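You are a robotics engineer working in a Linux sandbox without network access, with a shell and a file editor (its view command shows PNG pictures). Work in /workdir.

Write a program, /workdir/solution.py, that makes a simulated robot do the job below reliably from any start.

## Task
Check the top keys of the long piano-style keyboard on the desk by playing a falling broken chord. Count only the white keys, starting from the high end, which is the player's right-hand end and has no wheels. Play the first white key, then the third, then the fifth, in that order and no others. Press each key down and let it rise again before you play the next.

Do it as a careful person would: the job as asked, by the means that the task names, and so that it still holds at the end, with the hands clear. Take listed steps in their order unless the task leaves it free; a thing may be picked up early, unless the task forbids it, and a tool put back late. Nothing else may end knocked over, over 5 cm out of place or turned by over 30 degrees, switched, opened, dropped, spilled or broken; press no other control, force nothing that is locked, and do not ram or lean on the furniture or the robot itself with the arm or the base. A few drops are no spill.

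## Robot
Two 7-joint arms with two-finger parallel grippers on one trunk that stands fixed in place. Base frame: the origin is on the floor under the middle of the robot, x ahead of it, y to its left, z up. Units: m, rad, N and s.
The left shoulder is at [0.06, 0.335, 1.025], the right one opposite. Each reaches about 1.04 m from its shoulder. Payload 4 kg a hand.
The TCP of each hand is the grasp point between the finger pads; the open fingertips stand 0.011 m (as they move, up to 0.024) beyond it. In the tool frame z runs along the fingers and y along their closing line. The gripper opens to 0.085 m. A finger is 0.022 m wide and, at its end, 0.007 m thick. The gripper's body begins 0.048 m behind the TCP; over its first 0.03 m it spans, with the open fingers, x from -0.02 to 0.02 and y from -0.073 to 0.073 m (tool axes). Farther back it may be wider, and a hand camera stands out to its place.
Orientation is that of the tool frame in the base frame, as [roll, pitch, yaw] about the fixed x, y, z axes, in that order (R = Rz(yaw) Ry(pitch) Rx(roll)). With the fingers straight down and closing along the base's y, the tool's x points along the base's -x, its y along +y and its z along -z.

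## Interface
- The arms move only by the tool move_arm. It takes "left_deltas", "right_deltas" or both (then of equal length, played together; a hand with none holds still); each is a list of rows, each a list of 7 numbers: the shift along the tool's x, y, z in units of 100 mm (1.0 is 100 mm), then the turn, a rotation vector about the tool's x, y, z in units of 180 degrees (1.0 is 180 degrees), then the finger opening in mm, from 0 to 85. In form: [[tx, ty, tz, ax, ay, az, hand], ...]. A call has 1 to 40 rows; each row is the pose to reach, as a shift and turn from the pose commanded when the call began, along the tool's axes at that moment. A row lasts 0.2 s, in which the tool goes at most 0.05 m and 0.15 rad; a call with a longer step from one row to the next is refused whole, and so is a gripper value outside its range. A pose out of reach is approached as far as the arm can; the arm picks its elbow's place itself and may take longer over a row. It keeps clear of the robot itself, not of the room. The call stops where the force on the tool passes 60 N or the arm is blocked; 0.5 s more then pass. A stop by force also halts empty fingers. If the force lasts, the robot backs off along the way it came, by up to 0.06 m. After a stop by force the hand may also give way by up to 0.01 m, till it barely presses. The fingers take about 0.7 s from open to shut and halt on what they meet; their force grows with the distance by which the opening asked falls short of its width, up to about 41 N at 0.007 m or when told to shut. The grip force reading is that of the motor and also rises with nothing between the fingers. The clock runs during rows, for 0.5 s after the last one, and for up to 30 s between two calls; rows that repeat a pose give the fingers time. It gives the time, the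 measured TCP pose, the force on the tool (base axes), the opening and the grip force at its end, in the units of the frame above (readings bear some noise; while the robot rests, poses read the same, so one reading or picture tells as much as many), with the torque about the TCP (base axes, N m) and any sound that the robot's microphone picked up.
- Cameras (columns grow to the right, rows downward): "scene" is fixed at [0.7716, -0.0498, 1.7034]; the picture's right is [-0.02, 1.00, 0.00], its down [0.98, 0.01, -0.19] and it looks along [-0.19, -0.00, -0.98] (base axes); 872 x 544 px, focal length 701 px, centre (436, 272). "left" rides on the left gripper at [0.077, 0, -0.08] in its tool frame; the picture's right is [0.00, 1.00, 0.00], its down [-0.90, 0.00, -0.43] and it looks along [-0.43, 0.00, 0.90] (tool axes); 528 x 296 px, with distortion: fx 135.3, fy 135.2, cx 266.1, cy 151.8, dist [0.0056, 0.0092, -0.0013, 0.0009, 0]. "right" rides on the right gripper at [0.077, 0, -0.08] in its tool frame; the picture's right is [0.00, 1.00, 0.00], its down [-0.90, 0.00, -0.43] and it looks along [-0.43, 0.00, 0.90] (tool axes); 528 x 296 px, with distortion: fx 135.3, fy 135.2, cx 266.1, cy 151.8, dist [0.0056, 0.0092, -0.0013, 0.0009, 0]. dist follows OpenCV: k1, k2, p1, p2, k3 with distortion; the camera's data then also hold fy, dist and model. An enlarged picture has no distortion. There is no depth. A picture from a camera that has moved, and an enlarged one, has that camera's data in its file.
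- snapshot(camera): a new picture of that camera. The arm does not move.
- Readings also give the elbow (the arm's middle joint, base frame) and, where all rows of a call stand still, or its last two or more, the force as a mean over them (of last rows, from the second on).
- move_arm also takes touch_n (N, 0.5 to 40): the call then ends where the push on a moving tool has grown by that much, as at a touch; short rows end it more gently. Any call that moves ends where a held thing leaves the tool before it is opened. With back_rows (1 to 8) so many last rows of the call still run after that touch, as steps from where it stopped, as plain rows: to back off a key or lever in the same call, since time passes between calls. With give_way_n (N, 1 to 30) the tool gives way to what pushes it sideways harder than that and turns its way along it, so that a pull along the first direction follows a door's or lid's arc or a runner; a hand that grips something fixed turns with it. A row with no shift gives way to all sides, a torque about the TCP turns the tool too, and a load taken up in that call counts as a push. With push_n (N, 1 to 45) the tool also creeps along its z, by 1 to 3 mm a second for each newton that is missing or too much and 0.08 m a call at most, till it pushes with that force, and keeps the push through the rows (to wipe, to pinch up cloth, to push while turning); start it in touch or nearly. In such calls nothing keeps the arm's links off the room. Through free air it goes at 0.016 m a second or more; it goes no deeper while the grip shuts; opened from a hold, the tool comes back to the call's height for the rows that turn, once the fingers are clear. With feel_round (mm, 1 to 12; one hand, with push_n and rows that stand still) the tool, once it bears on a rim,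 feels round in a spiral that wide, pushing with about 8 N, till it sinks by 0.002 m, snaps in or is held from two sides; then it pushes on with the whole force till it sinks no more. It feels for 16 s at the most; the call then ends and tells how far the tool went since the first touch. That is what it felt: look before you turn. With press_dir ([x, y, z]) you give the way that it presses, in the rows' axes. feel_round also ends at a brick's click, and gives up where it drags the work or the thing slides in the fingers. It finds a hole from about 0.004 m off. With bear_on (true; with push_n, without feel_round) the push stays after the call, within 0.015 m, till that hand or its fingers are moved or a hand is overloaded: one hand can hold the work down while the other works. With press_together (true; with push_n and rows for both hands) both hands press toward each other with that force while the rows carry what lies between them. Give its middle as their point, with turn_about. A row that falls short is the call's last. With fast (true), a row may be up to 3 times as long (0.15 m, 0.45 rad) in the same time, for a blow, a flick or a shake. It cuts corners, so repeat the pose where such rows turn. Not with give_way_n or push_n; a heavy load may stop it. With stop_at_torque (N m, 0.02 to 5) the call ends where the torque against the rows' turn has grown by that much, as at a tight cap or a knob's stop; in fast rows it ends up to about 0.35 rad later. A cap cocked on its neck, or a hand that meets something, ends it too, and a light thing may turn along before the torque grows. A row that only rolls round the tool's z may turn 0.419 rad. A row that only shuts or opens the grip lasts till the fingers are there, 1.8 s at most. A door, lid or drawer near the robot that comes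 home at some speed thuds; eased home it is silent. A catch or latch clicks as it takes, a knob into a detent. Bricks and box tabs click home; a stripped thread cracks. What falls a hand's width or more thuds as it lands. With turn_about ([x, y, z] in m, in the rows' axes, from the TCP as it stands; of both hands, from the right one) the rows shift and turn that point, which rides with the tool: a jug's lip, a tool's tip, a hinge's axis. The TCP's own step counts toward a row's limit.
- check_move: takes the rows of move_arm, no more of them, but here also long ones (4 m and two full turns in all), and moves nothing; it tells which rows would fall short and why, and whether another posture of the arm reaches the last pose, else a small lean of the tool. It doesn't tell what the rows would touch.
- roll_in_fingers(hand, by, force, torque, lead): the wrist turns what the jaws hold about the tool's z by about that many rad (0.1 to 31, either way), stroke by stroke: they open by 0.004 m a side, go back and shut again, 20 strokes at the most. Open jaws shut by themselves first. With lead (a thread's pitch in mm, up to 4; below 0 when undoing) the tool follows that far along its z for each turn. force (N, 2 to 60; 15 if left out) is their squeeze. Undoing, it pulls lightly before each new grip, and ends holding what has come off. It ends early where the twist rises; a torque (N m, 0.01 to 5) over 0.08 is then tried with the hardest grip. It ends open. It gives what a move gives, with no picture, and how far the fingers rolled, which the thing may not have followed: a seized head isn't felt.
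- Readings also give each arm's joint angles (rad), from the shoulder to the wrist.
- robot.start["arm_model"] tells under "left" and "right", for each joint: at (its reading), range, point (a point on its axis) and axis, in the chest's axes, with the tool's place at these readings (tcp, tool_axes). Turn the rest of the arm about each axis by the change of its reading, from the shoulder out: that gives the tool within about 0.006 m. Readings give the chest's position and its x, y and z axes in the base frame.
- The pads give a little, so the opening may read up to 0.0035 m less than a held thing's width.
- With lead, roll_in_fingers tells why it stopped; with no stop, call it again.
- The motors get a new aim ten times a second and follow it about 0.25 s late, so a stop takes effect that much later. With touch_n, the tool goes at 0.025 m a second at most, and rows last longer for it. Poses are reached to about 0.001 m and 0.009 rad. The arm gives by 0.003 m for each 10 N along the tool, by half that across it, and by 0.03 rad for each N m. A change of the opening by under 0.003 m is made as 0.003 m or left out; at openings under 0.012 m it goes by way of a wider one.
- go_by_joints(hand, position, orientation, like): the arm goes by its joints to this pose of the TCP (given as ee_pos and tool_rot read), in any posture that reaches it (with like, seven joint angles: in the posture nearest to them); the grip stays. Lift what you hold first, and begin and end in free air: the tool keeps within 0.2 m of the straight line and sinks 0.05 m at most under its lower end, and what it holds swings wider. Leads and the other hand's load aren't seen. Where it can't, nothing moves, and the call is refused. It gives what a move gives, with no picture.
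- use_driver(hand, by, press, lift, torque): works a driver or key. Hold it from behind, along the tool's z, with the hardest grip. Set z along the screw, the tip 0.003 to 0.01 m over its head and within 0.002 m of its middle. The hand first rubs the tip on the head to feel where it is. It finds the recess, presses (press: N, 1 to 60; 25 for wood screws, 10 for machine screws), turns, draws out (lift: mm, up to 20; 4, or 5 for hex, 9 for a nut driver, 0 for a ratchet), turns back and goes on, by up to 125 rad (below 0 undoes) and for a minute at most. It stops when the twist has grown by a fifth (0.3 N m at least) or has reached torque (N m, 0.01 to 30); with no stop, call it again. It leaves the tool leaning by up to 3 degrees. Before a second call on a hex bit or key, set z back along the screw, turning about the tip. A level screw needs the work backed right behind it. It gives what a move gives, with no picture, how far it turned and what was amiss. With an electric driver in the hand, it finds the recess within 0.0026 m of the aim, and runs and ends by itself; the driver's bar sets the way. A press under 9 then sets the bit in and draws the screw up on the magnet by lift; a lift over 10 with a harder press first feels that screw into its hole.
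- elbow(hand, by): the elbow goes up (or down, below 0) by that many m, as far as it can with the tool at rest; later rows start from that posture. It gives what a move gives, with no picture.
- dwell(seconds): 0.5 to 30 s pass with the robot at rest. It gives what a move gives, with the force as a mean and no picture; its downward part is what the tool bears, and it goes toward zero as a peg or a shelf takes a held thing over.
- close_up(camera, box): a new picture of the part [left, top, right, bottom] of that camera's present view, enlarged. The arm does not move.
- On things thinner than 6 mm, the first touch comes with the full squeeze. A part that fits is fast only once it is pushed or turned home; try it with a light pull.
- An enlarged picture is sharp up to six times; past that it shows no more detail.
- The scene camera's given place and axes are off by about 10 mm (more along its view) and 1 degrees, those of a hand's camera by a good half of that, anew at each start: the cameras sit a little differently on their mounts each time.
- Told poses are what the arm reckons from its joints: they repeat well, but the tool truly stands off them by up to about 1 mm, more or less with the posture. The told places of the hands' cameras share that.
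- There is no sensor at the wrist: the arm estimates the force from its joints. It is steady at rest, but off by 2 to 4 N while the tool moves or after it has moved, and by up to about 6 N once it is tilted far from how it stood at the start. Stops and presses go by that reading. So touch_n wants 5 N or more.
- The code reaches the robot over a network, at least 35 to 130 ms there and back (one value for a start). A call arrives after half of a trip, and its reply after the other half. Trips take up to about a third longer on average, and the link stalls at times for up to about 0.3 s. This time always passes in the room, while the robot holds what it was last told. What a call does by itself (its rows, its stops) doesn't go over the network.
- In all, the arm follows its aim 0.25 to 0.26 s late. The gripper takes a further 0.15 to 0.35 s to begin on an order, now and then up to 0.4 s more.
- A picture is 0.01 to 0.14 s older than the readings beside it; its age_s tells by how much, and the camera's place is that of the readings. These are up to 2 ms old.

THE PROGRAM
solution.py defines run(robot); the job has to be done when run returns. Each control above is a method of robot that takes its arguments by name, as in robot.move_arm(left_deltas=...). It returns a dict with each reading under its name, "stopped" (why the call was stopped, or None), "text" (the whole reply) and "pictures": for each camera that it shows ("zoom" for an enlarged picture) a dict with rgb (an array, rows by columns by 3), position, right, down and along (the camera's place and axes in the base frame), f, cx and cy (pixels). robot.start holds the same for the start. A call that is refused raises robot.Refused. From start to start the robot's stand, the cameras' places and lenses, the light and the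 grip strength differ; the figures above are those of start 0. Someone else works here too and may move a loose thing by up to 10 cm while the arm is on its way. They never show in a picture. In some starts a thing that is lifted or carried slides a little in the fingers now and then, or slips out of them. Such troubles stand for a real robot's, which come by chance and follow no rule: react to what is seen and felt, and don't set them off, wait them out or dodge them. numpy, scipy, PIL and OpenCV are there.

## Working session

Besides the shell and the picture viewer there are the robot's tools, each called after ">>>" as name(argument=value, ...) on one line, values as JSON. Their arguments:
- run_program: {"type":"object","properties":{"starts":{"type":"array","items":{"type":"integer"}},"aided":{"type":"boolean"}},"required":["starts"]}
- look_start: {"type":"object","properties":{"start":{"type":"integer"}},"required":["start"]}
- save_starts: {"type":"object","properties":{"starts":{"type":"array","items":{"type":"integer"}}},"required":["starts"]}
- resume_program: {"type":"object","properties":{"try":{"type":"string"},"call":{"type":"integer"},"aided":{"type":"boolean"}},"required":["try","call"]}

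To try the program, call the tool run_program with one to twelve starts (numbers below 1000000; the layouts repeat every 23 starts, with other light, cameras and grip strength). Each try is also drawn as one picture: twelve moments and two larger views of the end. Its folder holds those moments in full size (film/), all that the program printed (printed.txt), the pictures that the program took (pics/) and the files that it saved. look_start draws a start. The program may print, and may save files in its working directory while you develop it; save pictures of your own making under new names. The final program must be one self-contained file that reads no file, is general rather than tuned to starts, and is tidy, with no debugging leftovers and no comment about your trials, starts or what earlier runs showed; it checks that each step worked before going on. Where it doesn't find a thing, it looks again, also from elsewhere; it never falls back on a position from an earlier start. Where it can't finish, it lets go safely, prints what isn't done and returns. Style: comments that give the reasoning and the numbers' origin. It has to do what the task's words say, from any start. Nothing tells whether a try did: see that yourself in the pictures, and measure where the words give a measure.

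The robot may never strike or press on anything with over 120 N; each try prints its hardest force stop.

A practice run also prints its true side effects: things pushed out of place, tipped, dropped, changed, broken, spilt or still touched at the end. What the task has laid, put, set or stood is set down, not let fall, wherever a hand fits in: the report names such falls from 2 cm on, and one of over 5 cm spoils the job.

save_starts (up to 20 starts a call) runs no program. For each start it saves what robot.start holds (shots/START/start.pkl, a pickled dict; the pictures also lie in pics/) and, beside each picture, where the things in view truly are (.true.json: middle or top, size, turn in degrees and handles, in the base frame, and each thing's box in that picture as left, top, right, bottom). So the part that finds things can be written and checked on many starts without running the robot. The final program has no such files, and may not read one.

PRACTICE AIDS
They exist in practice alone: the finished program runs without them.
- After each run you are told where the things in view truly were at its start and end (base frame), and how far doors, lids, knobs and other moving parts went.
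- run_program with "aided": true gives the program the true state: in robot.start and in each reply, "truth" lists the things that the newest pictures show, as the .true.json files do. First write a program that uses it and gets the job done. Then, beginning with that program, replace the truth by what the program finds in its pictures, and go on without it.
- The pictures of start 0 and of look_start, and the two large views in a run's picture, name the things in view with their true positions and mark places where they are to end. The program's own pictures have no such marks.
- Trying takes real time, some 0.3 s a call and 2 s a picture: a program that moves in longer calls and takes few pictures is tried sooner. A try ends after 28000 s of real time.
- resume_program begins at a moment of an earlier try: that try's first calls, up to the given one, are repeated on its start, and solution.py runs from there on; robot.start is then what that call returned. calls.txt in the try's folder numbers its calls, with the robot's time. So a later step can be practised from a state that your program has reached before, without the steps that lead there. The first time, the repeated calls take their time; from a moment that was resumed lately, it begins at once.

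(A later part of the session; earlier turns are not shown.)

```bash
cd /workdir && sed -n 278,345p solution.py
```

```text
# ------------------------------------------------------- the hand camera's mounting error

def fingertip_edges():
    """Points [edge, point, 3] on the pads' outline in the camera, and outward normals."""
    # Each edge's ends and normal. The pad's corners are rounded by about 4 mm, and its top
    # outline lies on that round.
    top = [0.0102, PAD_INNER + 0.001, 0.0093], [0.0102, PAD_OUTER - 0.002, 0.0093], [0.8, 0, 0.6]
    inner = [0.006, PAD_INNER, PAD_END], [-0.006, PAD_INNER, PAD_END], [0, -1, 0]
    outer = [PAD_HALF_WIDTH, PAD_OUTER, 0.006], [PAD_HALF_WIDTH, PAD_OUTER, 0], [0.7, 0.7, 0]
    t = np.linspace(0, 1, 9)[:, None]
    edges, normals = [], []
    for side in (-1, 1):
        for a, b, outward in (top, inner, outer):
            edges.append((np.array(a) * (1 - t) + np.array(b) * t) * [1, side, 1])
            normals.append(np.array([outward]) * [1, side, 1])
    return np.array(edges), np.array(normals)


def measure_mounting(view, tcp, tool):
    """The camera's error, from the dark fingertips against white keys; None if unclear.

    The camera may sit 1 cm or more off its told place, and the finger has only 3 mm to
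    spare on each side. With the error measured at the fingertips, what remains of it
    hardly matters for a key just under them.
    """
    edges, normals = fingertip_edges()
    points = (tcp + edges @ tool.T - view.position) @ view.axes
    normals = normals @ tool.T @ view.axes
    white = np.percentile(view.grey, 90)
    smooth = cv2.GaussianBlur(view.grey, (0, 0), 1.0) / white

    def contrasts(shifts, roll, margin):
        """Outside minus inside brightness for each shift and edge."""
        sides = []
        for offset in (margin, -margin):
            seen = (points + offset * normals - shifts[:, None, None, :]) @ turn("z", roll)
            pixels = view.centre + view.f * seen[..., :2] / seen[..., 2:]
            sides.append(map_coordinates(smooth, [pixels[..., 1], pixels[..., 0]], order=1))
        return (sides[0] - sides[1]).mean(axis=2)

    # A coarse search over four times the usual error, then a fine one. The root favours
    # a place where all six edges show over one where a few are strong.
    span = np.arange(-0.024, 0.0241, 0.0015)
    shifts = np.stack(np.meshgrid(span, span, span), axis=-1).reshape(-1, 3)
    coarse = shifts[np.argmax(np.sqrt(contrasts(shifts, 0.0, 0.0015).clip(0)).sum(axis=1))]
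    error = np.r_[coarse, 0.0]
    for margin in (0.001, 0.0005):
        error = minimize(lambda e: -contrasts(e[None, :3], e[3], margin).sum(), error,
                         method="Nelder-Mead",
                         options={"xatol": 1e-5, "initial_simplex": error + np.r_[
                             np.zeros((1, 4)), np.diag([0.001, 0.001, 0.002, 0.01])]}).x
    # A dark pad before a white key gives about 0.5; before a dark ground, next to nothing.
    return error if contrasts(error[None, :3], error[3], 0.001).min() > 0.15 else None


# ----------------------------------------------------------------------------- the arms

def attitude(yaw, tilt, lean=0.0):
    """The tool's axes, with the fingers tilted forward from straight down.

    The hand camera (on the tool's +x) is on top: from there it sees fingertips and keys
    together, and it is well clear of the things that lie before the keyboard.
    """
    return turn("z", yaw) @ turn("x", -lean) @ turn("y", -tilt) @ np.diag([1.0, -1.0, -1.0])
```

>>> run_program(starts=[41,58,73,362,2917,8844,35120,88807,246813,419003,655321,871234])

```text
start 41: the program ran to its end; ended at 63 s after 40 calls; force stops 0; side effects: none; picture: runs/023_start41/film.png
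truly, at the start (base frame, m): C6 piano key middle [0.882, -0.095, 0.791], turned to -0.0 degrees (shut 0.0, open 3.0); A5 piano key middle [0.87, -0.049, 0.791], turned to -0.0 degrees (shut 0.0, open 3.0); F5 piano key middle [0.877, -0.002, 0.791], turned to -0.0 degrees (shut 0.0, open 3.0); Down typing key middle [0.681, 0.201, 0.775], slid to -0.0 (shut 0.0, open 0.004); Right typing key middle [0.68, 0.181, 0.775], slid to -0.0 (shut 0.0, open 0.004); Left typing key middle [0.681, 0.221, 0.775], slid to -0.0 (shut 0.0, open 0.004); RCtrl typing key middle [0.682, 0.241, 0.775], slid to -0.0 (shut 0.0, open 0.004); Menu typing key middle [0.682, 0.261, 0.775], slid to -0.0 (shut 0.0, open 0.004); Up typing key middle [0.701, 0.2, 0.776], slid to -0.0 (shut 0.0, open 0.004); PgDn typing key middle [0.701, 0.18, 0.776], slid to -0.0 (shut 0.0, open 0.004); AltGr typing key middle [0.683, 0.281, 0.775], slid to -0.0 (shut 0.0, open 0.004); RShift typing key middle [0.702, 0.228, 0.776], slid to -0.0 (shut 0.0, open 0.004); slash typing key middle [0.703, 0.255, 0.776], slid to -0.0 (shut 0.0, open 0.004); dot typing key middle [0.703, 0.275, 0.776], slid to -0.0 (shut 0.0, open 0.004); PgUp typing key middle [0.721, 0.18, 0.777], slid to -0.0 (shut 0.0, open 0.004); Enter typing key middle [0.722, 0.212, 0.777], slid to -0.0 (shut 0.0, open 0.004)
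truly, at the end (base frame, m): C6 piano key middle [0.882, -0.095, 0.791], turned to -0.0 degrees (shut 0.0, open 3.0); A5 piano key middle [0.87, -0.049, 0.791], turned to -0.0 degrees (shut 0.0, open 3.0); F5 piano key middle [0.877, -0.002, 0.791], turned to -0.0 degrees (shut 0.0, open 3.0); Space typing key middle [0.685, 0.353, 0.775], slid to -0.0 (shut 0.0, open 0.004); shortcut pad solo button middle [0.688, -0.208, 0.806], slid to -0.0 (shut 0.0, open 0.002); AltGr typing key middle [0.683, 0.281, 0.775], slid to -0.0 (shut 0.0, open 0.004); Menu typing key middle [0.682, 0.261, 0.775], slid to -0.0 (shut 0.0, open 0.004); RCtrl typing key middle [0.682, 0.241, 0.775], slid to -0.0 (shut 0.0, open 0.004); N typing key middle [0.705, 0.335, 0.776], slid to -0.0 (shut 0.0, open 0.004); M typing key middle [0.704, 0.315, 0.776], slid to -0.0 (shut 0.0, open 0.004); B typing key middle [0.705, 0.355, 0.776], slid to -0.0 (shut 0.0, open 0.004); comma typing key middle [0.704, 0.295, 0.776], slid to -0.0 (shut 0.0, open 0.004); Alt typing key middle [0.687, 0.428, 0.775], slid to -0.0 (shut 0.0, open 0.004); V typing key middle [0.706, 0.375, 0.776], slid to -0.0 (shut 0.0, open 0.004); dot typing key middle [0.703, 0.275, 0.776], slid to -0.0 (shut 0.0, open 0.004); Left typing key middle [0.681, 0.221, 0.775], slid to -0.0 (shut 0.0, open 0.004)
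truly, parts that move: C6 piano key turns from 0 (shut) to 3 (open) degrees: -0 at the start, -0 to 3.2 on the way, -0 at the end; A5 piano key turns from 0 (shut) to 3 (open) degrees: -0 at the start, -0 to 3.2 on the way, -0 at the end; F5 piano key turns from 0 (shut) to 3 (open) degrees: -0 at the start, -0 to 3.2 on the way, -0 at the end; Down typing key slides from 0 (shut) to 4 (open) mm: -0 at the start, -0 to -0 on the way, -0 at the end; Right typing key slides from 0 (shut) to 4 (open) mm: -0 at the start, -0 to -0 on the way, -0 at the end; Left typing key slides from 0 (shut) to 4 (open) mm: -0 at the start, -0 to -0 on the way, -0 at the end; RCtrl typing key slides from 0 (shut) to 4 (open) mm: -0 at the start, -0 to -0 on the way, -0 at the end; Menu typing key slides from 0 (shut) to 4 (open) mm: -0 at the start, -0 to -0 on the way, -0 at the end
Done: played white keys [1, 3, 5] from the high end, and each rose again.

start 58: the program ran to its end; ended at 66 s after 40 calls; force stops 0; side effects: none; picture: runs/023_start58/film.png
truly, at the start (base frame, m): C6 piano key middle [0.882, -0.145, 0.791], turned to -0.0 degrees (shut 0.0, open 3.0); A5 piano key middle [0.87, -0.099, 0.791], turned to -0.0 degrees (shut 0.0, open 3.0); F5 piano key middle [0.877, -0.052, 0.791], turned to -0.0 degrees (shut 0.0, open 3.0); shortcut pad solo button middle [0.688, -0.258, 0.806], slid to -0.0 (shut 0.0, open 0.002); shortcut pad mute button middle [0.708, -0.242, 0.806], slid to -0.0 (shut 0.0, open 0.002); shortcut pad mono button middle [0.688, -0.258, 0.786], slid to -0.0 (shut 0.0, open 0.002); shortcut pad mark button middle [0.729, -0.226, 0.806], slid to -0.0 (shut 0.0, open 0.002); shortcut pad middle [0.735, -0.255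, 0.789], turned -142.0 degrees; Right typing key middle [0.68, 0.131, 0.775], slid to -0.0 (shut 0.0, open 0.004); shortcut pad click button middle [0.749, -0.21, 0.806], slid to -0.0 (shut 0.0, open 0.002); Down typing key middle [0.681, 0.151, 0.775], slid to -0.0 (shut 0.0, open 0.004); Left typing key middle [0.681, 0.171, 0.775], slid to -0.0 (shut 0.0, open 0.004); RCtrl typing key middle [0.682, 0.191, 0.775], slid to -0.0 (shut 0.0, open 0.004); PgDn typing key middle [0.701, 0.13, 0.776], slid to -0.0 (shut 0.0, open 0.004); Menu typing key middle [0.682, 0.211, 0.775], slid to -0.0 (shut 0.0, open 0.004); Up typing key middle [0.701, 0.15, 0.776], slid to -0.0 (shut 0.0, open 0.004)
truly, at the end (base frame, m): C6 piano key middle [0.882, -0.145, 0.791], turned to -0.0 degrees (shut 0.0, open 3.0); A5 piano key middle [0.87, -0.099, 0.791], turned to -0.0 degrees (shut 0.0, open 3.0); F5 piano key middle [0.877, -0.052, 0.791], turned to -0.0 degrees (shut 0.0, open 3.0); shortcut pad solo button middle [0.688, -0.258, 0.806], slid to -0.0 (shut 0.0, open 0.002); Space typing key middle [0.685, 0.303, 0.775], slid to -0.0 (shut 0.0, open 0.004); Alt typing key middle [0.687, 0.378, 0.775], slid to -0.0 (shut 0.0, open 0.004); shortcut pad mono button middle [0.688, -0.258, 0.786], slid to -0.0 (shut 0.0, open 0.002); shortcut pad mute button middle [0.708, -0.242, 0.806], slid to -0.0 (shut 0.0, open 0.002); Fn typing key middle [0.687, 0.403, 0.775], slid to -0.0 (shut 0.0, open 0.004); V typing key middle [0.706, 0.325, 0.776], slid to -0.0 (shut 0.0, open 0.004); C typing key middle [0.706, 0.345, 0.776], slid to -0.0 (shut 0.0, open 0.004); B typing key middle [0.705, 0.305, 0.776], slid to -0.0 (shut 0.0, open 0.004); X typing key middle [0.707, 0.365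, 0.776], slid to -0.0 (shut 0.0, open 0.004); Ctrl typing key middle [0.688, 0.428, 0.775], slid to -0.0 (shut 0.0, open 0.004); AltGr typing key middle [0.683, 0.231, 0.775], slid to -0.0 (shut 0.0, open 0.004); N typing key middle [0.705, 0.285, 0.776], slid to -0.0 (shut 0.0, open 0.004)
truly, parts that move: C6 piano key turns from 0 (shut) to 3 (open) degrees: -0 at the start, -0 to 3.2 on the way, -0 at the end; A5 piano key turns from 0 (shut) to 3 (open) degrees: -0 at the start, -0 to 3.2 on the way, -0 at the end; F5 piano key turns from 0 (shut) to 3 (open) degrees: -0 at the start, -0 to 3.2 on the way, -0 at the end; shortcut pad solo button slides from 0 (shut) to 2 (open) mm: -0 at the start, -0 to -0 on the way, -0 at the end; shortcut pad mute button slides from 0 (shut) to 2 (open) mm: -0 at the start, -0 to -0 on the way, -0 at the end; shortcut pad mono button slides from 0 (shut) to 2 (open) mm: -0 at the start, -0 to -0 on the way, -0 at the end; shortcut pad mark button slides from 0 (shut) to 2 (open) mm: -0 at the start, -0 to -0 on the way, -0 at the end; Right typing key slides from 0 (shut) to 4 (open) mm: -0 at the start, -0 to -0 on the way, -0 at the end
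Done: played white keys [1, 3, 5] from the high end, and each rose again.

start 73: the program ran to its end; ended at 63 s after 41 calls; force stops 0; side effects: none; picture: runs/023_start73/film.png
truly, at the start (base frame, m): C6 piano key middle [0.882, -0.045, 0.791], turned to -0.0 degrees (shut 0.0, open 3.0); A5 piano key middle [0.87, 0.001, 0.791], turned to -0.0 degrees (shut 0.0, open 3.0); F5 piano key middle [0.877, 0.048, 0.791], turned to -0.0 degrees (shut 0.0, open 3.0); shortcut pad solo button middle [0.688, -0.158, 0.806], slid to -0.0 (shut 0.0, open 0.002); shortcut pad mono button middle [0.688, -0.158, 0.786], slid to -0.0 (shut 0.0, open 0.002); shortcut pad mute button middle [0.708, -0.142, 0.806], slid to -0.0 (shut 0.0, open 0.002); shortcut pad next button middle [0.688, -0.158, 0.766], slid to -0.0 (shut 0.0, open 0.002); shortcut pad new button middle [0.708, -0.142, 0.786], slid to -0.0 (shut 0.0, open 0.002); shortcut pad mark button middle [0.729, -0.126, 0.806], slid to -0.0 (shut 0.0, open 0.002); Right typing key middle [0.68, 0.231, 0.775], slid to -0.0 (shut 0.0, open 0.004); computer mouse middle [0.67, 0.105, 0.766], turned -82.0 degrees; shortcut pad back button middle [0.708, -0.142, 0.766], slid to -0.0 (shut 0.0, open 0.002); shortcut pad middle [0.735, -0.155, 0.789], turned -142.0 degrees; Down typing key middle [0.681, 0.251, 0.775], slid to -0.0 (shut 0.0, open 0.004); shortcut pad bounce button middle [0.729, -0.126, 0.786], slid to -0.0 (shut 0.0, open 0.002); PgDn typing key middle [0.701, 0.23, 0.776], slid to -0.0 (shut 0.0, open 0.004)
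truly, at the end (base frame, m): C6 piano key middle [0.882, -0.045, 0.791], turned to -0.0 degrees (shut 0.0, open 3.0); A5 piano key middle [0.87, 0.001, 0.791], turned to -0.0 degrees (shut 0.0, open 3.0); F5 piano key middle [0.877, 0.048, 0.791], turned to -0.0 degrees (shut 0.0, open 3.0); AltGr typing key middle [0.683, 0.331, 0.775], slid to -0.0 (shut 0.0, open 0.004); Menu typing key middle [0.682, 0.311, 0.775], slid to -0.0 (shut 0.0, open 0.004); RCtrl typing key middle [0.682, 0.291, 0.775], slid to -0.0 (shut 0.0, open 0.004); Left typing key middle [0.681, 0.271, 0.775], slid to -0.0 (shut 0.0, open 0.004); Space typing key middle [0.685, 0.403, 0.775], slid to -0.0 (shut 0.0, open 0.004); Down typing key middle [0.681, 0.251, 0.775], slid to -0.0 (shut 0.0, open 0.004); dot typing key middle [0.703, 0.325, 0.776], slid to -0.0 (shut 0.0, open 0.004); comma typing key middle [0.704, 0.345, 0.776], slid to -0.0 (shut 0.0, open 0.004); slash typing key middle [0.703, 0.305, 0.776], slid to -0.0 (shut 0.0, open 0.004); M typing key middle [0.704, 0.365, 0.776], slid to -0.0 (shut 0.0, open 0.004); Right typing key middle [0.68, 0.231, 0.775], slid to -0.0 (shut 0.0, open 0.004); RShift typing key middle [0.702, 0.278, 0.776], slid to -0.0 (shut 0.0, open 0.004); N typing key middle [0.705, 0.385, 0.776], slid to -0.0 (shut 0.0, open 0.004)
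truly, parts that move: C6 piano key turns from 0 (shut) to 3 (open) degrees: -0 at the start, -0 to 3.2 on the way, -0 at the end; A5 piano key turns from 0 (shut) to 3 (open) degrees: -0 at the start, -0 to 3.2 on the way, -0 at the end; F5 piano key turns from 0 (shut) to 3 (open) degrees: -0 at the start, -0 to 3.2 on the way, -0 at the end; shortcut pad solo button slides from 0 (shut) to 2 (open) mm: -0 at the start, -0 to -0 on the way, -0 at the end; shortcut pad mono button slides from 0 (shut) to 2 (open) mm: -0 at the start, -0 to -0 on the way, -0 at the end; shortcut pad mute button slides from 0 (shut) to 2 (open) mm: -0 at the start, -0 to -0 on the way, -0 at the end; shortcut pad next button slides from 0 (shut) to 2 (open) mm: -0 at the start, -0 to -0 on the way, -0 at the end; shortcut pad new button slides from 0 (shut) to 2 (open) mm: -0 at the start, -0 to -0 on the way, -0 at the end
Done: played white keys [1, 3, 5] from the high end, and each rose again.

start 362: the program ran to its end; ended at 68 s after 40 calls; force stops 0; side effects: none; picture: runs/023_start362/film.png
truly, at the start (base frame, m): C6 piano key middle [0.882, -0.095, 0.791], turned to -0.0 degrees (shut 0.0, open 3.0); A5 piano key middle [0.87, -0.049, 0.791], turned to -0.0 degrees (shut 0.0, open 3.0); F5 piano key middle [0.877, -0.002, 0.791], turned to -0.0 degrees (shut 0.0, open 3.0); shortcut pad solo button middle [0.688, -0.208, 0.806], slid to -0.0 (shut 0.0, open 0.002); shortcut pad mute button middle [0.708, -0.192, 0.806], slid to -0.0 (shut 0.0, open 0.002); shortcut pad mono button middle [0.688, -0.208, 0.786], slid to -0.0 (shut 0.0, open 0.002); shortcut pad mark button middle [0.729, -0.176, 0.806], slid to -0.0 (shut 0.0, open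 0.002); shortcut pad middle [0.735, -0.205, 0.789], turned -142.0 degrees; shortcut pad click button middle [0.749, -0.16, 0.806], slid to -0.0 (shut 0.0, open 0.002); Right typing key middle [0.68, 0.181, 0.775], slid to -0.0 (shut 0.0, open 0.004); computer mouse middle [0.67, 0.055, 0.766], turned -82.0 degrees; Down typing key middle [0.681, 0.201, 0.775], slid to -0.0 (shut 0.0, open 0.004); Left typing key middle [0.681, 0.221, 0.775], slid to -0.0 (shut 0.0, open 0.004); PgDn typing key middle [0.701, 0.18, 0.776], slid to -0.0 (shut 0.0, open 0.004); RCtrl typing key middle [0.682, 0.241, 0.775], slid to -0.0 (shut 0.0, open 0.004); Up typing key middle [0.701, 0.2, 0.776], slid to -0.0 (shut 0.0, open 0.004)
truly, at the end (base frame, m): C6 piano key middle [0.882, -0.095, 0.791], turned to -0.0 degrees (shut 0.0, open 3.0); A5 piano key middle [0.87, -0.049, 0.791], turned to -0.0 degrees (shut 0.0, open 3.0); F5 piano key middle [0.877, -0.002, 0.791], turned to -0.0 degrees (shut 0.0, open 3.0); Space typing key middle [0.685, 0.353, 0.775], slid to -0.0 (shut 0.0, open 0.004); AltGr typing key middle [0.683, 0.281, 0.775], slid to -0.0 (shut 0.0, open 0.004); shortcut pad solo button middle [0.688, -0.208, 0.806], slid to -0.0 (shut 0.0, open 0.002); Menu typing key middle [0.682, 0.261, 0.775], slid to -0.0 (shut 0.0, open 0.004); RCtrl typing key middle [0.682, 0.241, 0.775], slid to -0.0 (shut 0.0, open 0.004); N typing key middle [0.705, 0.335, 0.776], slid to -0.0 (shut 0.0, open 0.004); M typing key middle [0.704, 0.315, 0.776], slid to -0.0 (shut 0.0, open 0.004); B typing key middle [0.705, 0.355, 0.776], slid to -0.0 (shut 0.0, open 0.004); comma typing key middle [0.704, 0.295, 0.776], slid to -0.0 (shut 0.0, open 0.004); Alt typing key middle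 [0.687, 0.428, 0.775], slid to -0.0 (shut 0.0, open 0.004); V typing key middle [0.706, 0.375, 0.776], slid to -0.0 (shut 0.0, open 0.004); dot typing key middle [0.703, 0.275, 0.776], slid to -0.0 (shut 0.0, open 0.004); Left typing key middle [0.681, 0.221, 0.775], slid to -0.0 (shut 0.0, open 0.004)
truly, parts that move: C6 piano key turns from 0 (shut) to 3 (open) degrees: -0 at the start, -0 to 3.2 on the way, -0 at the end; A5 piano key turns from 0 (shut) to 3 (open) degrees: -0 at the start, -0 to 3.2 on the way, -0 at the end; F5 piano key turns from 0 (shut) to 3 (open) degrees: -0 at the start, -0 to 3.2 on the way, -0 at the end; shortcut pad solo button slides from 0 (shut) to 2 (open) mm: -0 at the start, -0 to -0 on the way, -0 at the end; shortcut pad mute button slides from 0 (shut) to 2 (open) mm: -0 at the start, -0 to -0 on the way, -0 at the end; shortcut pad mono button slides from 0 (shut) to 2 (open) mm: -0 at the start, -0 to -0 on the way, -0 at the end; shortcut pad mark button slides from 0 (shut) to 2 (open) mm: -0 at the start, -0 to -0 on the way, -0 at the end; shortcut pad click button slides from 0 (shut) to 2 (open) mm: -0 at the start, -0 to -0 on the way, -0 at the end
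Done: played white keys [1, 3, 5] from the high end, and each rose again.

start 2917: the program ran to its end; ended at 67 s after 40 calls; force stops 0; side effects: none; picture: runs/023_start2917/film.png
truly, at the start (base frame, m): C6 piano key middle [0.882, -0.095, 0.791], turned to -0.0 degrees (shut 0.0, open 3.0); A5 piano key middle [0.87, -0.049, 0.791], turned to -0.0 degrees (shut 0.0, open 3.0); F5 piano key middle [0.877, -0.002, 0.791], turned to -0.0 degrees (shut 0.0, open 3.0); Right typing key middle [0.68, 0.181, 0.775], slid to -0.0 (shut 0.0, open 0.004); Down typing key middle [0.681, 0.201, 0.775], slid to -0.0 (shut 0.0, open 0.004); Left typing key middle [0.681, 0.221, 0.775], slid to -0.0 (shut 0.0, open 0.004); RCtrl typing key middle [0.682, 0.241, 0.775], slid to -0.0 (shut 0.0, open 0.004); Menu typing key middle [0.682, 0.261, 0.775], slid to -0.0 (shut 0.0, open 0.004); PgDn typing key middle [0.701, 0.18, 0.776], slid to -0.0 (shut 0.0, open 0.004); Up typing key middle [0.701, 0.2, 0.776], slid to -0.0 (shut 0.0, open 0.004); shortcut pad solo button middle [0.688, -0.208, 0.806], slid to -0.0 (shut 0.0, open 0.002); RShift typing key middle [0.702, 0.228, 0.776], slid to -0.0 (shut 0.0, open 0.004); AltGr typing key middle [0.683, 0.281, 0.775], slid to -0.0 (shut 0.0, open 0.004); slash typing key middle [0.703, 0.255, 0.776], slid to -0.0 (shut 0.0, open 0.004); PgUp typing key middle [0.721, 0.18, 0.777], slid to -0.0 (shut 0.0, open 0.004); dot typing key middle [0.703, 0.275, 0.776], slid to -0.0 (shut 0.0, open 0.004)
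truly, at the end (base frame, m): C6 piano key middle [0.882, -0.095, 0.791], turned to -0.0 degrees (shut 0.0, open 3.0); A5 piano key middle [0.87, -0.049, 0.791], turned to -0.0 degrees (shut 0.0, open 3.0); F5 piano key middle [0.877, -0.002, 0.791], turned to -0.0 degrees (shut 0.0, open 3.0); Space typing key middle [0.685, 0.353, 0.775], slid to -0.0 (shut 0.0, open 0.004); AltGr typing key middle [0.683, 0.281, 0.775], slid to -0.0 (shut 0.0, open 0.004); shortcut pad solo button middle [0.688, -0.208, 0.806], slid to -0.0 (shut 0.0, open 0.002); Menu typing key middle [0.682, 0.261, 0.775], slid to -0.0 (shut 0.0, open 0.004); RCtrl typing key middle [0.682, 0.241, 0.775], slid to -0.0 (shut 0.0, open 0.004); N typing key middle [0.705, 0.335, 0.776], slid to -0.0 (shut 0.0, open 0.004); M typing key middle [0.704, 0.315, 0.776], slid to -0.0 (shut 0.0, open 0.004); B typing key middle [0.705, 0.355, 0.776], slid to -0.0 (shut 0.0, open 0.004); comma typing key middle [0.704, 0.295, 0.776], slid to -0.0 (shut 0.0, open 0.004); Alt typing key middle [0.687, 0.428, 0.775], slid to -0.0 (shut 0.0, open 0.004); V typing key middle [0.706, 0.375, 0.776], slid to -0.0 (shut 0.0, open 0.004); dot typing key middle [0.703, 0.275, 0.776], slid to -0.0 (shut 0.0, open 0.004); Left typing key middle [0.681, 0.221, 0.775], slid to -0.0 (shut 0.0, open 0.004)
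truly, parts that move: C6 piano key turns from 0 (shut) to 3 (open) degrees: -0 at the start, -0 to 3.2 on the way, -0 at the end; A5 piano key turns from 0 (shut) to 3 (open) degrees: -0 at the start, -0 to 3.2 on the way, -0 at the end; F5 piano key turns from 0 (shut) to 3 (open) degrees: -0 at the start, -0 to 3.2 on the way, -0 at the end; Right typing key slides from 0 (shut) to 4 (open) mm: -0 at the start, -0 to -0 on the way, -0 at the end; Down typing key slides from 0 (shut) to 4 (open) mm: -0 at the start, -0 to -0 on the way, -0 at the end; Left typing key slides from 0 (shut) to 4 (open) mm: -0 at the start, -0 to -0 on the way, -0 at the end; RCtrl typing key slides from 0 (shut) to 4 (open) mm: -0 at the start, -0 to -0 on the way, -0 at the end; Menu typing key slides from 0 (shut) to 4 (open) mm: -0 at the start, -0 to -0 on the way, -0 at the end
Done: played white keys [1, 3, 5] from the high end, and each rose again.

start 8844: the program ran to its end; ended at 64 s after 40 calls; force stops 0; side effects: none; picture: runs/023_start8844/film.png
truly, at the start (base frame, m): C6 piano key middle [0.882, -0.145, 0.791], turned to -0.0 degrees (shut 0.0, open 3.0); A5 piano key middle [0.87, -0.099, 0.791], turned to -0.0 degrees (shut 0.0, open 3.0); F5 piano key middle [0.877, -0.052, 0.791], turned to -0.0 degrees (shut 0.0, open 3.0); shortcut pad solo button middle [0.688, -0.258, 0.806], slid to -0.0 (shut 0.0, open 0.002); Left typing key middle [0.681, 0.171, 0.775], slid to -0.0 (shut 0.0, open 0.004); Down typing key middle [0.681, 0.151, 0.775], slid to -0.0 (shut 0.0, open 0.004); RCtrl typing key middle [0.682, 0.191, 0.775], slid to -0.0 (shut 0.0, open 0.004); Right typing key middle [0.68, 0.131, 0.775], slid to -0.0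 (shut 0.0, open 0.004); Menu typing key middle [0.682, 0.211, 0.775], slid to -0.0 (shut 0.0, open 0.004); AltGr typing key middle [0.683, 0.231, 0.775], slid to -0.0 (shut 0.0, open 0.004); shortcut pad mono button middle [0.688, -0.258, 0.786], slid to -0.0 (shut 0.0, open 0.002); RShift typing key middle [0.702, 0.178, 0.776], slid to -0.0 (shut 0.0, open 0.004); Up typing key middle [0.701, 0.151, 0.776], slid to -0.0 (shut 0.0, open 0.004); PgDn typing key middle [0.701, 0.131, 0.776], slid to -0.0 (shut 0.0, open 0.004); slash typing key middle [0.703, 0.206, 0.776], slid to -0.0 (shut 0.0, open 0.004); shortcut pad mute button middle [0.708, -0.242, 0.806], slid to -0.0 (shut 0.0, open 0.002)
truly, at the end (base frame, m): C6 piano key middle [0.882, -0.145, 0.791], turned to -0.0 degrees (shut 0.0, open 3.0); A5 piano key middle [0.87, -0.099, 0.791], turned to -0.0 degrees (shut 0.0, open 3.0); F5 piano key middle [0.877, -0.052, 0.791], turned to -0.0 degrees (shut 0.0, open 3.0); shortcut pad solo button middle [0.688, -0.258, 0.806], slid to -0.0 (shut 0.0, open 0.002); Space typing key middle [0.685, 0.304, 0.775], slid to -0.0 (shut 0.0, open 0.004); shortcut pad mono button middle [0.688, -0.258, 0.786], slid to -0.0 (shut 0.0, open 0.002); Alt typing key middle [0.687, 0.379, 0.775], slid to -0.0 (shut 0.0, open 0.004); shortcut pad mute button middle [0.708, -0.242, 0.806], slid to -0.0 (shut 0.0, open 0.002); Fn typing key middle [0.687, 0.404, 0.775], slid to -0.0 (shut 0.0, open 0.004); V typing key middle [0.706, 0.326, 0.776], slid to -0.0 (shut 0.0, open 0.004); C typing key middle [0.706, 0.346, 0.776], slid to -0.0 (shut 0.0, open 0.004); B typing key middle [0.705, 0.306, 0.776], slid to -0.0 (shut 0.0, open 0.004); X typing key middle [0.707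, 0.366, 0.776], slid to -0.0 (shut 0.0, open 0.004); Ctrl typing key middle [0.688, 0.429, 0.775], slid to -0.0 (shut 0.0, open 0.004); AltGr typing key middle [0.683, 0.231, 0.775], slid to -0.0 (shut 0.0, open 0.004); N typing key middle [0.705, 0.286, 0.776], slid to -0.0 (shut 0.0, open 0.004)
truly, parts that move: C6 piano key turns from 0 (shut) to 3 (open) degrees: -0 at the start, -0 to 3.2 on the way, -0 at the end; A5 piano key turns from 0 (shut) to 3 (open) degrees: -0 at the start, -0 to 3.2 on the way, -0 at the end; F5 piano key turns from 0 (shut) to 3 (open) degrees: -0 at the start, -0 to 3.2 on the way, -0 at the end; shortcut pad solo button slides from 0 (shut) to 2 (open) mm: -0 at the start, -0 to -0 on the way, -0 at the end; Left typing key slides from 0 (shut) to 4 (open) mm: -0 at the start, -0 to -0 on the way, -0 at the end; Down typing key slides from 0 (shut) to 4 (open) mm: -0 at the start, -0 to -0 on the way, -0 at the end; RCtrl typing key slides from 0 (shut) to 4 (open) mm: -0 at the start, -0 to -0 on the way, -0 at the end; Right typing key slides from 0 (shut) to 4 (open) mm: -0 at the start, -0 to -0 on the way, -0 at the end
Done: played white keys [1, 3, 5] from the high end, and each rose again.

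start 35120: the program ran to its end; ended at 64 s after 40 calls; force stops 0; side effects: none; picture: runs/023_start35120/film.png
truly, at the start (base frame, m): C6 piano key middle [0.882, -0.095, 0.791], turned to -0.0 degrees (shut 0.0, open 3.0); A5 piano key middle [0.87, -0.049, 0.791], turned to -0.0 degrees (shut 0.0, open 3.0); F5 piano key middle [0.877, -0.002, 0.791], turned to -0.0 degrees (shut 0.0, open 3.0); Right typing key middle [0.68, 0.181, 0.775], slid to -0.0 (shut 0.0, open 0.004); Down typing key middle [0.681, 0.201, 0.775], slid to -0.0 (shut 0.0, open 0.004); Left typing key middle [0.681, 0.221, 0.775], slid to -0.0 (shut 0.0, open 0.004); PgDn typing key middle [0.701, 0.18, 0.776], slid to -0.0 (shut 0.0, open 0.004); computer mouse middle [0.67, 0.055, 0.766], turned -82.0 degrees; Up typing key middle [0.701, 0.2, 0.776], slid to -0.0 (shut 0.0, open 0.004); RCtrl typing key middle [0.682, 0.241, 0.775], slid to -0.0 (shut 0.0, open 0.004); RShift typing key middle [0.702, 0.228, 0.776], slid to -0.0 (shut 0.0, open 0.004); Menu typing key middle [0.682, 0.261, 0.775], slid to -0.0 (shut 0.0, open 0.004); PgUp typing key middle [0.721, 0.18, 0.777], slid to -0.0 (shut 0.0, open 0.004); Enter typing key middle [0.722, 0.212, 0.777], slid to -0.0 (shut 0.0, open 0.004); slash typing key middle [0.703, 0.255, 0.776], slid to -0.0 (shut 0.0, open 0.004); AltGr typing key middle [0.683, 0.281, 0.775], slid to -0.0 (shut 0.0, open 0.004)
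truly, at the end (base frame, m): C6 piano key middle [0.882, -0.095, 0.791], turned to -0.0 degrees (shut 0.0, open 3.0); A5 piano key middle [0.87, -0.049, 0.791], turned to -0.0 degrees (shut 0.0, open 3.0); F5 piano key middle [0.877, -0.002, 0.791], turned to -0.0 degrees (shut 0.0, open 3.0); Space typing key middle [0.685, 0.353, 0.775], slid to -0.0 (shut 0.0, open 0.004); shortcut pad solo button middle [0.688, -0.208, 0.806], slid to -0.0 (shut 0.0, open 0.002); AltGr typing key middle [0.683, 0.281, 0.775], slid to -0.0 (shut 0.0, open 0.004); Menu typing key middle [0.682, 0.261, 0.775], slid to -0.0 (shut 0.0, open 0.004); RCtrl typing key middle [0.682, 0.241, 0.775], slid to -0.0 (shut 0.0, open 0.004); N typing key middle [0.705, 0.335, 0.776], slid to -0.0 (shut 0.0, open 0.004); M typing key middle [0.704, 0.315, 0.776], slid to -0.0 (shut 0.0, open 0.004); B typing key middle [0.705, 0.355, 0.776], slid to -0.0 (shut 0.0, open 0.004); comma typing key middle [0.704, 0.295, 0.776], slid to -0.0 (shut 0.0, open 0.004); Alt typing key middle [0.687, 0.428, 0.775], slid to -0.0 (shut 0.0, open 0.004); V typing key middle [0.706, 0.375, 0.776], slid to -0.0 (shut 0.0, open 0.004); dot typing key middle [0.703, 0.275, 0.776], slid to -0.0 (shut 0.0, open 0.004); Left typing key middle [0.681, 0.221, 0.775], slid to -0.0 (shut 0.0, open 0.004)
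truly, parts that move: C6 piano key turns from 0 (shut) to 3 (open) degrees: -0 at the start, -0 to 3.2 on the way, -0 at the end; A5 piano key turns from 0 (shut) to 3 (open) degrees: -0 at the start, -0 to 3.2 on the way, -0 at the end; F5 piano key turns from 0 (shut) to 3 (open) degrees: -0 at the start, -0 to 3.2 on the way, -0 at the end; Right typing key slides from 0 (shut) to 4 (open) mm: -0 at the start, -0 to -0 on the way, -0 at the end; Down typing key slides from 0 (shut) to 4 (open) mm: -0 at the start, -0 to -0 on the way, -0 at the end; Left typing key slides from 0 (shut) to 4 (open) mm: -0 at the start, -0 to -0 on the way, -0 at the end; PgDn typing key slides from 0 (shut) to 4 (open) mm: -0 at the start, -0 to -0 on the way, -0 at the end; Up typing key slides from 0 (shut) to 4 (open) mm: -0 at the start, -0 to -0 on the way, -0 at the end
Done: played white keys [1, 3, 5] from the high end, and each rose again.

start 88807: the program ran to its end; ended at 61 s after 40 calls; force stops 0; side effects: none; picture: runs/023_start88807/film.png
truly, at the start (base frame, m): C6 piano key middle [0.882, -0.045, 0.791], turned to -0.0 degrees (shut 0.0, open 3.0); A5 piano key middle [0.87, 0.001, 0.791], turned to -0.0 degrees (shut 0.0, open 3.0); F5 piano key middle [0.877, 0.048, 0.791], turned to -0.0 degrees (shut 0.0, open 3.0); shortcut pad solo button middle [0.688, -0.158, 0.806], slid to -0.0 (shut 0.0, open 0.002); Right typing key middle [0.68, 0.231, 0.775], slid to -0.0 (shut 0.0, open 0.004); Down typing key middle [0.681, 0.251, 0.775], slid to -0.0 (shut 0.0, open 0.004); Left typing key middle [0.681, 0.271, 0.775], slid to -0.0 (shut 0.0, open 0.004); shortcut pad mono button middle [0.688, -0.158, 0.786], slid to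 -0.0 (shut 0.0, open 0.002); shortcut pad mute button middle [0.708, -0.142, 0.806], slid to -0.0 (shut 0.0, open 0.002); RCtrl typing key middle [0.682, 0.291, 0.775], slid to -0.0 (shut 0.0, open 0.004); PgDn typing key middle [0.701, 0.231, 0.776], slid to -0.0 (shut 0.0, open 0.004); Up typing key middle [0.701, 0.251, 0.776], slid to -0.0 (shut 0.0, open 0.004); Menu typing key middle [0.682, 0.311, 0.775], slid to -0.0 (shut 0.0, open 0.004); RShift typing key middle [0.702, 0.278, 0.776], slid to -0.0 (shut 0.0, open 0.004); shortcut pad new button middle [0.708, -0.142, 0.786], slid to -0.0 (shut 0.0, open 0.002); shortcut pad next button middle [0.688, -0.158, 0.766], slid to -0.0 (shut 0.0, open 0.002)
truly, at the end (base frame, m): C6 piano key middle [0.882, -0.045, 0.791], turned to -0.0 degrees (shut 0.0, open 3.0); A5 piano key middle [0.87, 0.001, 0.791], turned to -0.0 degrees (shut 0.0, open 3.0); F5 piano key middle [0.877, 0.048, 0.791], turned to -0.0 degrees (shut 0.0, open 3.0); AltGr typing key middle [0.683, 0.331, 0.775], slid to -0.0 (shut 0.0, open 0.004); Menu typing key middle [0.682, 0.311, 0.775], slid to -0.0 (shut 0.0, open 0.004); RCtrl typing key middle [0.682, 0.291, 0.775], slid to -0.0 (shut 0.0, open 0.004); Left typing key middle [0.681, 0.271, 0.775], slid to -0.0 (shut 0.0, open 0.004); Space typing key middle [0.685, 0.404, 0.775], slid to -0.0 (shut 0.0, open 0.004); Down typing key middle [0.681, 0.251, 0.775], slid to -0.0 (shut 0.0, open 0.004); dot typing key middle [0.703, 0.326, 0.776], slid to -0.0 (shut 0.0, open 0.004); comma typing key middle [0.704, 0.346, 0.776], slid to -0.0 (shut 0.0, open 0.004); slash typing key middle [0.703, 0.306, 0.776], slid to -0.0 (shut 0.0, open 0.004); M typing key middle [0.704,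 0.366, 0.776], slid to -0.0 (shut 0.0, open 0.004); Right typing key middle [0.68, 0.231, 0.775], slid to -0.0 (shut 0.0, open 0.004); RShift typing key middle [0.702, 0.278, 0.776], slid to -0.0 (shut 0.0, open 0.004); N typing key middle [0.705, 0.386, 0.776], slid to -0.0 (shut 0.0, open 0.004)
truly, parts that move: C6 piano key turns from 0 (shut) to 3 (open) degrees: -0 at the start, -0 to 3.2 on the way, -0 at the end; A5 piano key turns from 0 (shut) to 3 (open) degrees: -0 at the start, -0 to 3.2 on the way, -0 at the end; F5 piano key turns from 0 (shut) to 3 (open) degrees: -0 at the start, -0 to 3.2 on the way, -0 at the end; shortcut pad solo button slides from 0 (shut) to 2 (open) mm: -0 at the start, -0 to -0 on the way, -0 at the end; Right typing key slides from 0 (shut) to 4 (open) mm: -0 at the start, -0 to -0 on the way, -0 at the end; Down typing key slides from 0 (shut) to 4 (open) mm: -0 at the start, -0 to -0 on the way, -0 at the end; Left typing key slides from 0 (shut) to 4 (open) mm: -0 at the start, -0 to -0 on the way, -0 at the end; shortcut pad mono button slides from 0 (shut) to 2 (open) mm: -0 at the start, -0 to -0 on the way, -0 at the end
Done: played white keys [1, 3, 5] from the high end, and each rose again.

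start 246813: the program ran to its end; ended at 64 s after 40 calls; force stops 0; side effects: none; picture: runs/023_start246813/film.png
truly, at the start (base frame, m): C6 piano key middle [0.882, -0.145, 0.791], turned to -0.0 degrees (shut 0.0, open 3.0); A5 piano key middle [0.87, -0.099, 0.791], turned to -0.0 degrees (shut 0.0, open 3.0); F5 piano key middle [0.877, -0.052, 0.791], turned to -0.0 degrees (shut 0.0, open 3.0); shortcut pad solo button middle [0.688, -0.258, 0.806], slid to -0.0 (shut 0.0, open 0.002); shortcut pad mono button middle [0.688, -0.258, 0.786], slid to -0.0 (shut 0.0, open 0.002); shortcut pad mute button middle [0.708, -0.242, 0.806], slid to -0.0 (shut 0.0, open 0.002); Right typing key middle [0.68, 0.131, 0.775], slid to -0.0 (shut 0.0, open 0.004); Down typing key middle [0.681, 0.151, 0.775], slid to -0.0 (shut 0.0, open 0.004); shortcut pad new button middle [0.708, -0.242, 0.786], slid to -0.0 (shut 0.0, open 0.002); shortcut pad next button middle [0.688, -0.258, 0.766], slid to -0.0 (shut 0.0, open 0.002); Left typing key middle [0.681, 0.171, 0.775], slid to -0.0 (shut 0.0, open 0.004); shortcut pad mark button middle [0.729, -0.226, 0.806], slid to -0.0 (shut 0.0, open 0.002); PgDn typing key middle [0.701, 0.13, 0.776], slid to -0.0 (shut 0.0, open 0.004); RCtrl typing key middle [0.682, 0.191, 0.775], slid to -0.0 (shut 0.0, open 0.004); Up typing key middle [0.701, 0.15, 0.776], slid to -0.0 (shut 0.0, open 0.004); shortcut pad middle [0.735, -0.255, 0.789], turned -142.0 degrees
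truly, at the end (base frame, m): C6 piano key middle [0.882, -0.145, 0.791], turned to -0.0 degrees (shut 0.0, open 3.0); A5 piano key middle [0.87, -0.099, 0.791], turned to -0.0 degrees (shut 0.0, open 3.0); F5 piano key middle [0.877, -0.052, 0.791], turned to -0.0 degrees (shut 0.0, open 3.0); shortcut pad solo button middle [0.688, -0.258, 0.806], slid to -0.0 (shut 0.0, open 0.002); Space typing key middle [0.685, 0.303, 0.775], slid to -0.0 (shut 0.0, open 0.004); Alt typing key middle [0.687, 0.378, 0.775], slid to -0.0 (shut 0.0, open 0.004); shortcut pad mono button middle [0.688, -0.258, 0.786], slid to -0.0 (shut 0.0, open 0.002); shortcut pad mute button middle [0.708, -0.242, 0.806], slid to -0.0 (shut 0.0, open 0.002); Fn typing key middle [0.687, 0.403, 0.775], slid to -0.0 (shut 0.0, open 0.004); V typing key middle [0.706, 0.325, 0.776], slid to -0.0 (shut 0.0, open 0.004); C typing key middle [0.706, 0.345, 0.776], slid to -0.0 (shut 0.0, open 0.004); B typing key middle [0.705, 0.305, 0.776], slid to -0.0 (shut 0.0, open 0.004); X typing key middle [0.707, 0.365, 0.776], slid to -0.0 (shut 0.0, open 0.004); Ctrl typing key middle [0.688, 0.428, 0.775], slid to -0.0 (shut 0.0, open 0.004); AltGr typing key middle [0.683, 0.231, 0.775], slid to -0.0 (shut 0.0, open 0.004); N typing key middle [0.705, 0.285, 0.776], slid to -0.0 (shut 0.0, open 0.004)
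truly, parts that move: C6 piano key turns from 0 (shut) to 3 (open) degrees: -0 at the start, -0 to 3.2 on the way, -0 at the end; A5 piano key turns from 0 (shut) to 3 (open) degrees: -0 at the start, -0 to 3.2 on the way, -0 at the end; F5 piano key turns from 0 (shut) to 3 (open) degrees: -0 at the start, -0 to 3.2 on the way, -0 at the end; shortcut pad solo button slides from 0 (shut) to 2 (open) mm: -0 at the start, -0 to -0 on the way, -0 at the end; shortcut pad mono button slides from 0 (shut) to 2 (open) mm: -0 at the start, -0 to -0 on the way, -0 at the end; shortcut pad mute button slides from 0 (shut) to 2 (open) mm: -0 at the start, -0 to -0 on the way, -0 at the end; Right typing key slides from 0 (shut) to 4 (open) mm: -0 at the start, -0 to -0 on the way, -0 at the end; Down typing key slides from 0 (shut) to 4 (open) mm: -0 at the start, -0 to -0 on the way, -0 at the end
Done: played white keys [1, 3, 5] from the high end, and each rose again.

start 419003: the program ran to its end; ended at 62 s after 41 calls; force stops 0; side effects: none; picture: runs/023_start419003/film.png
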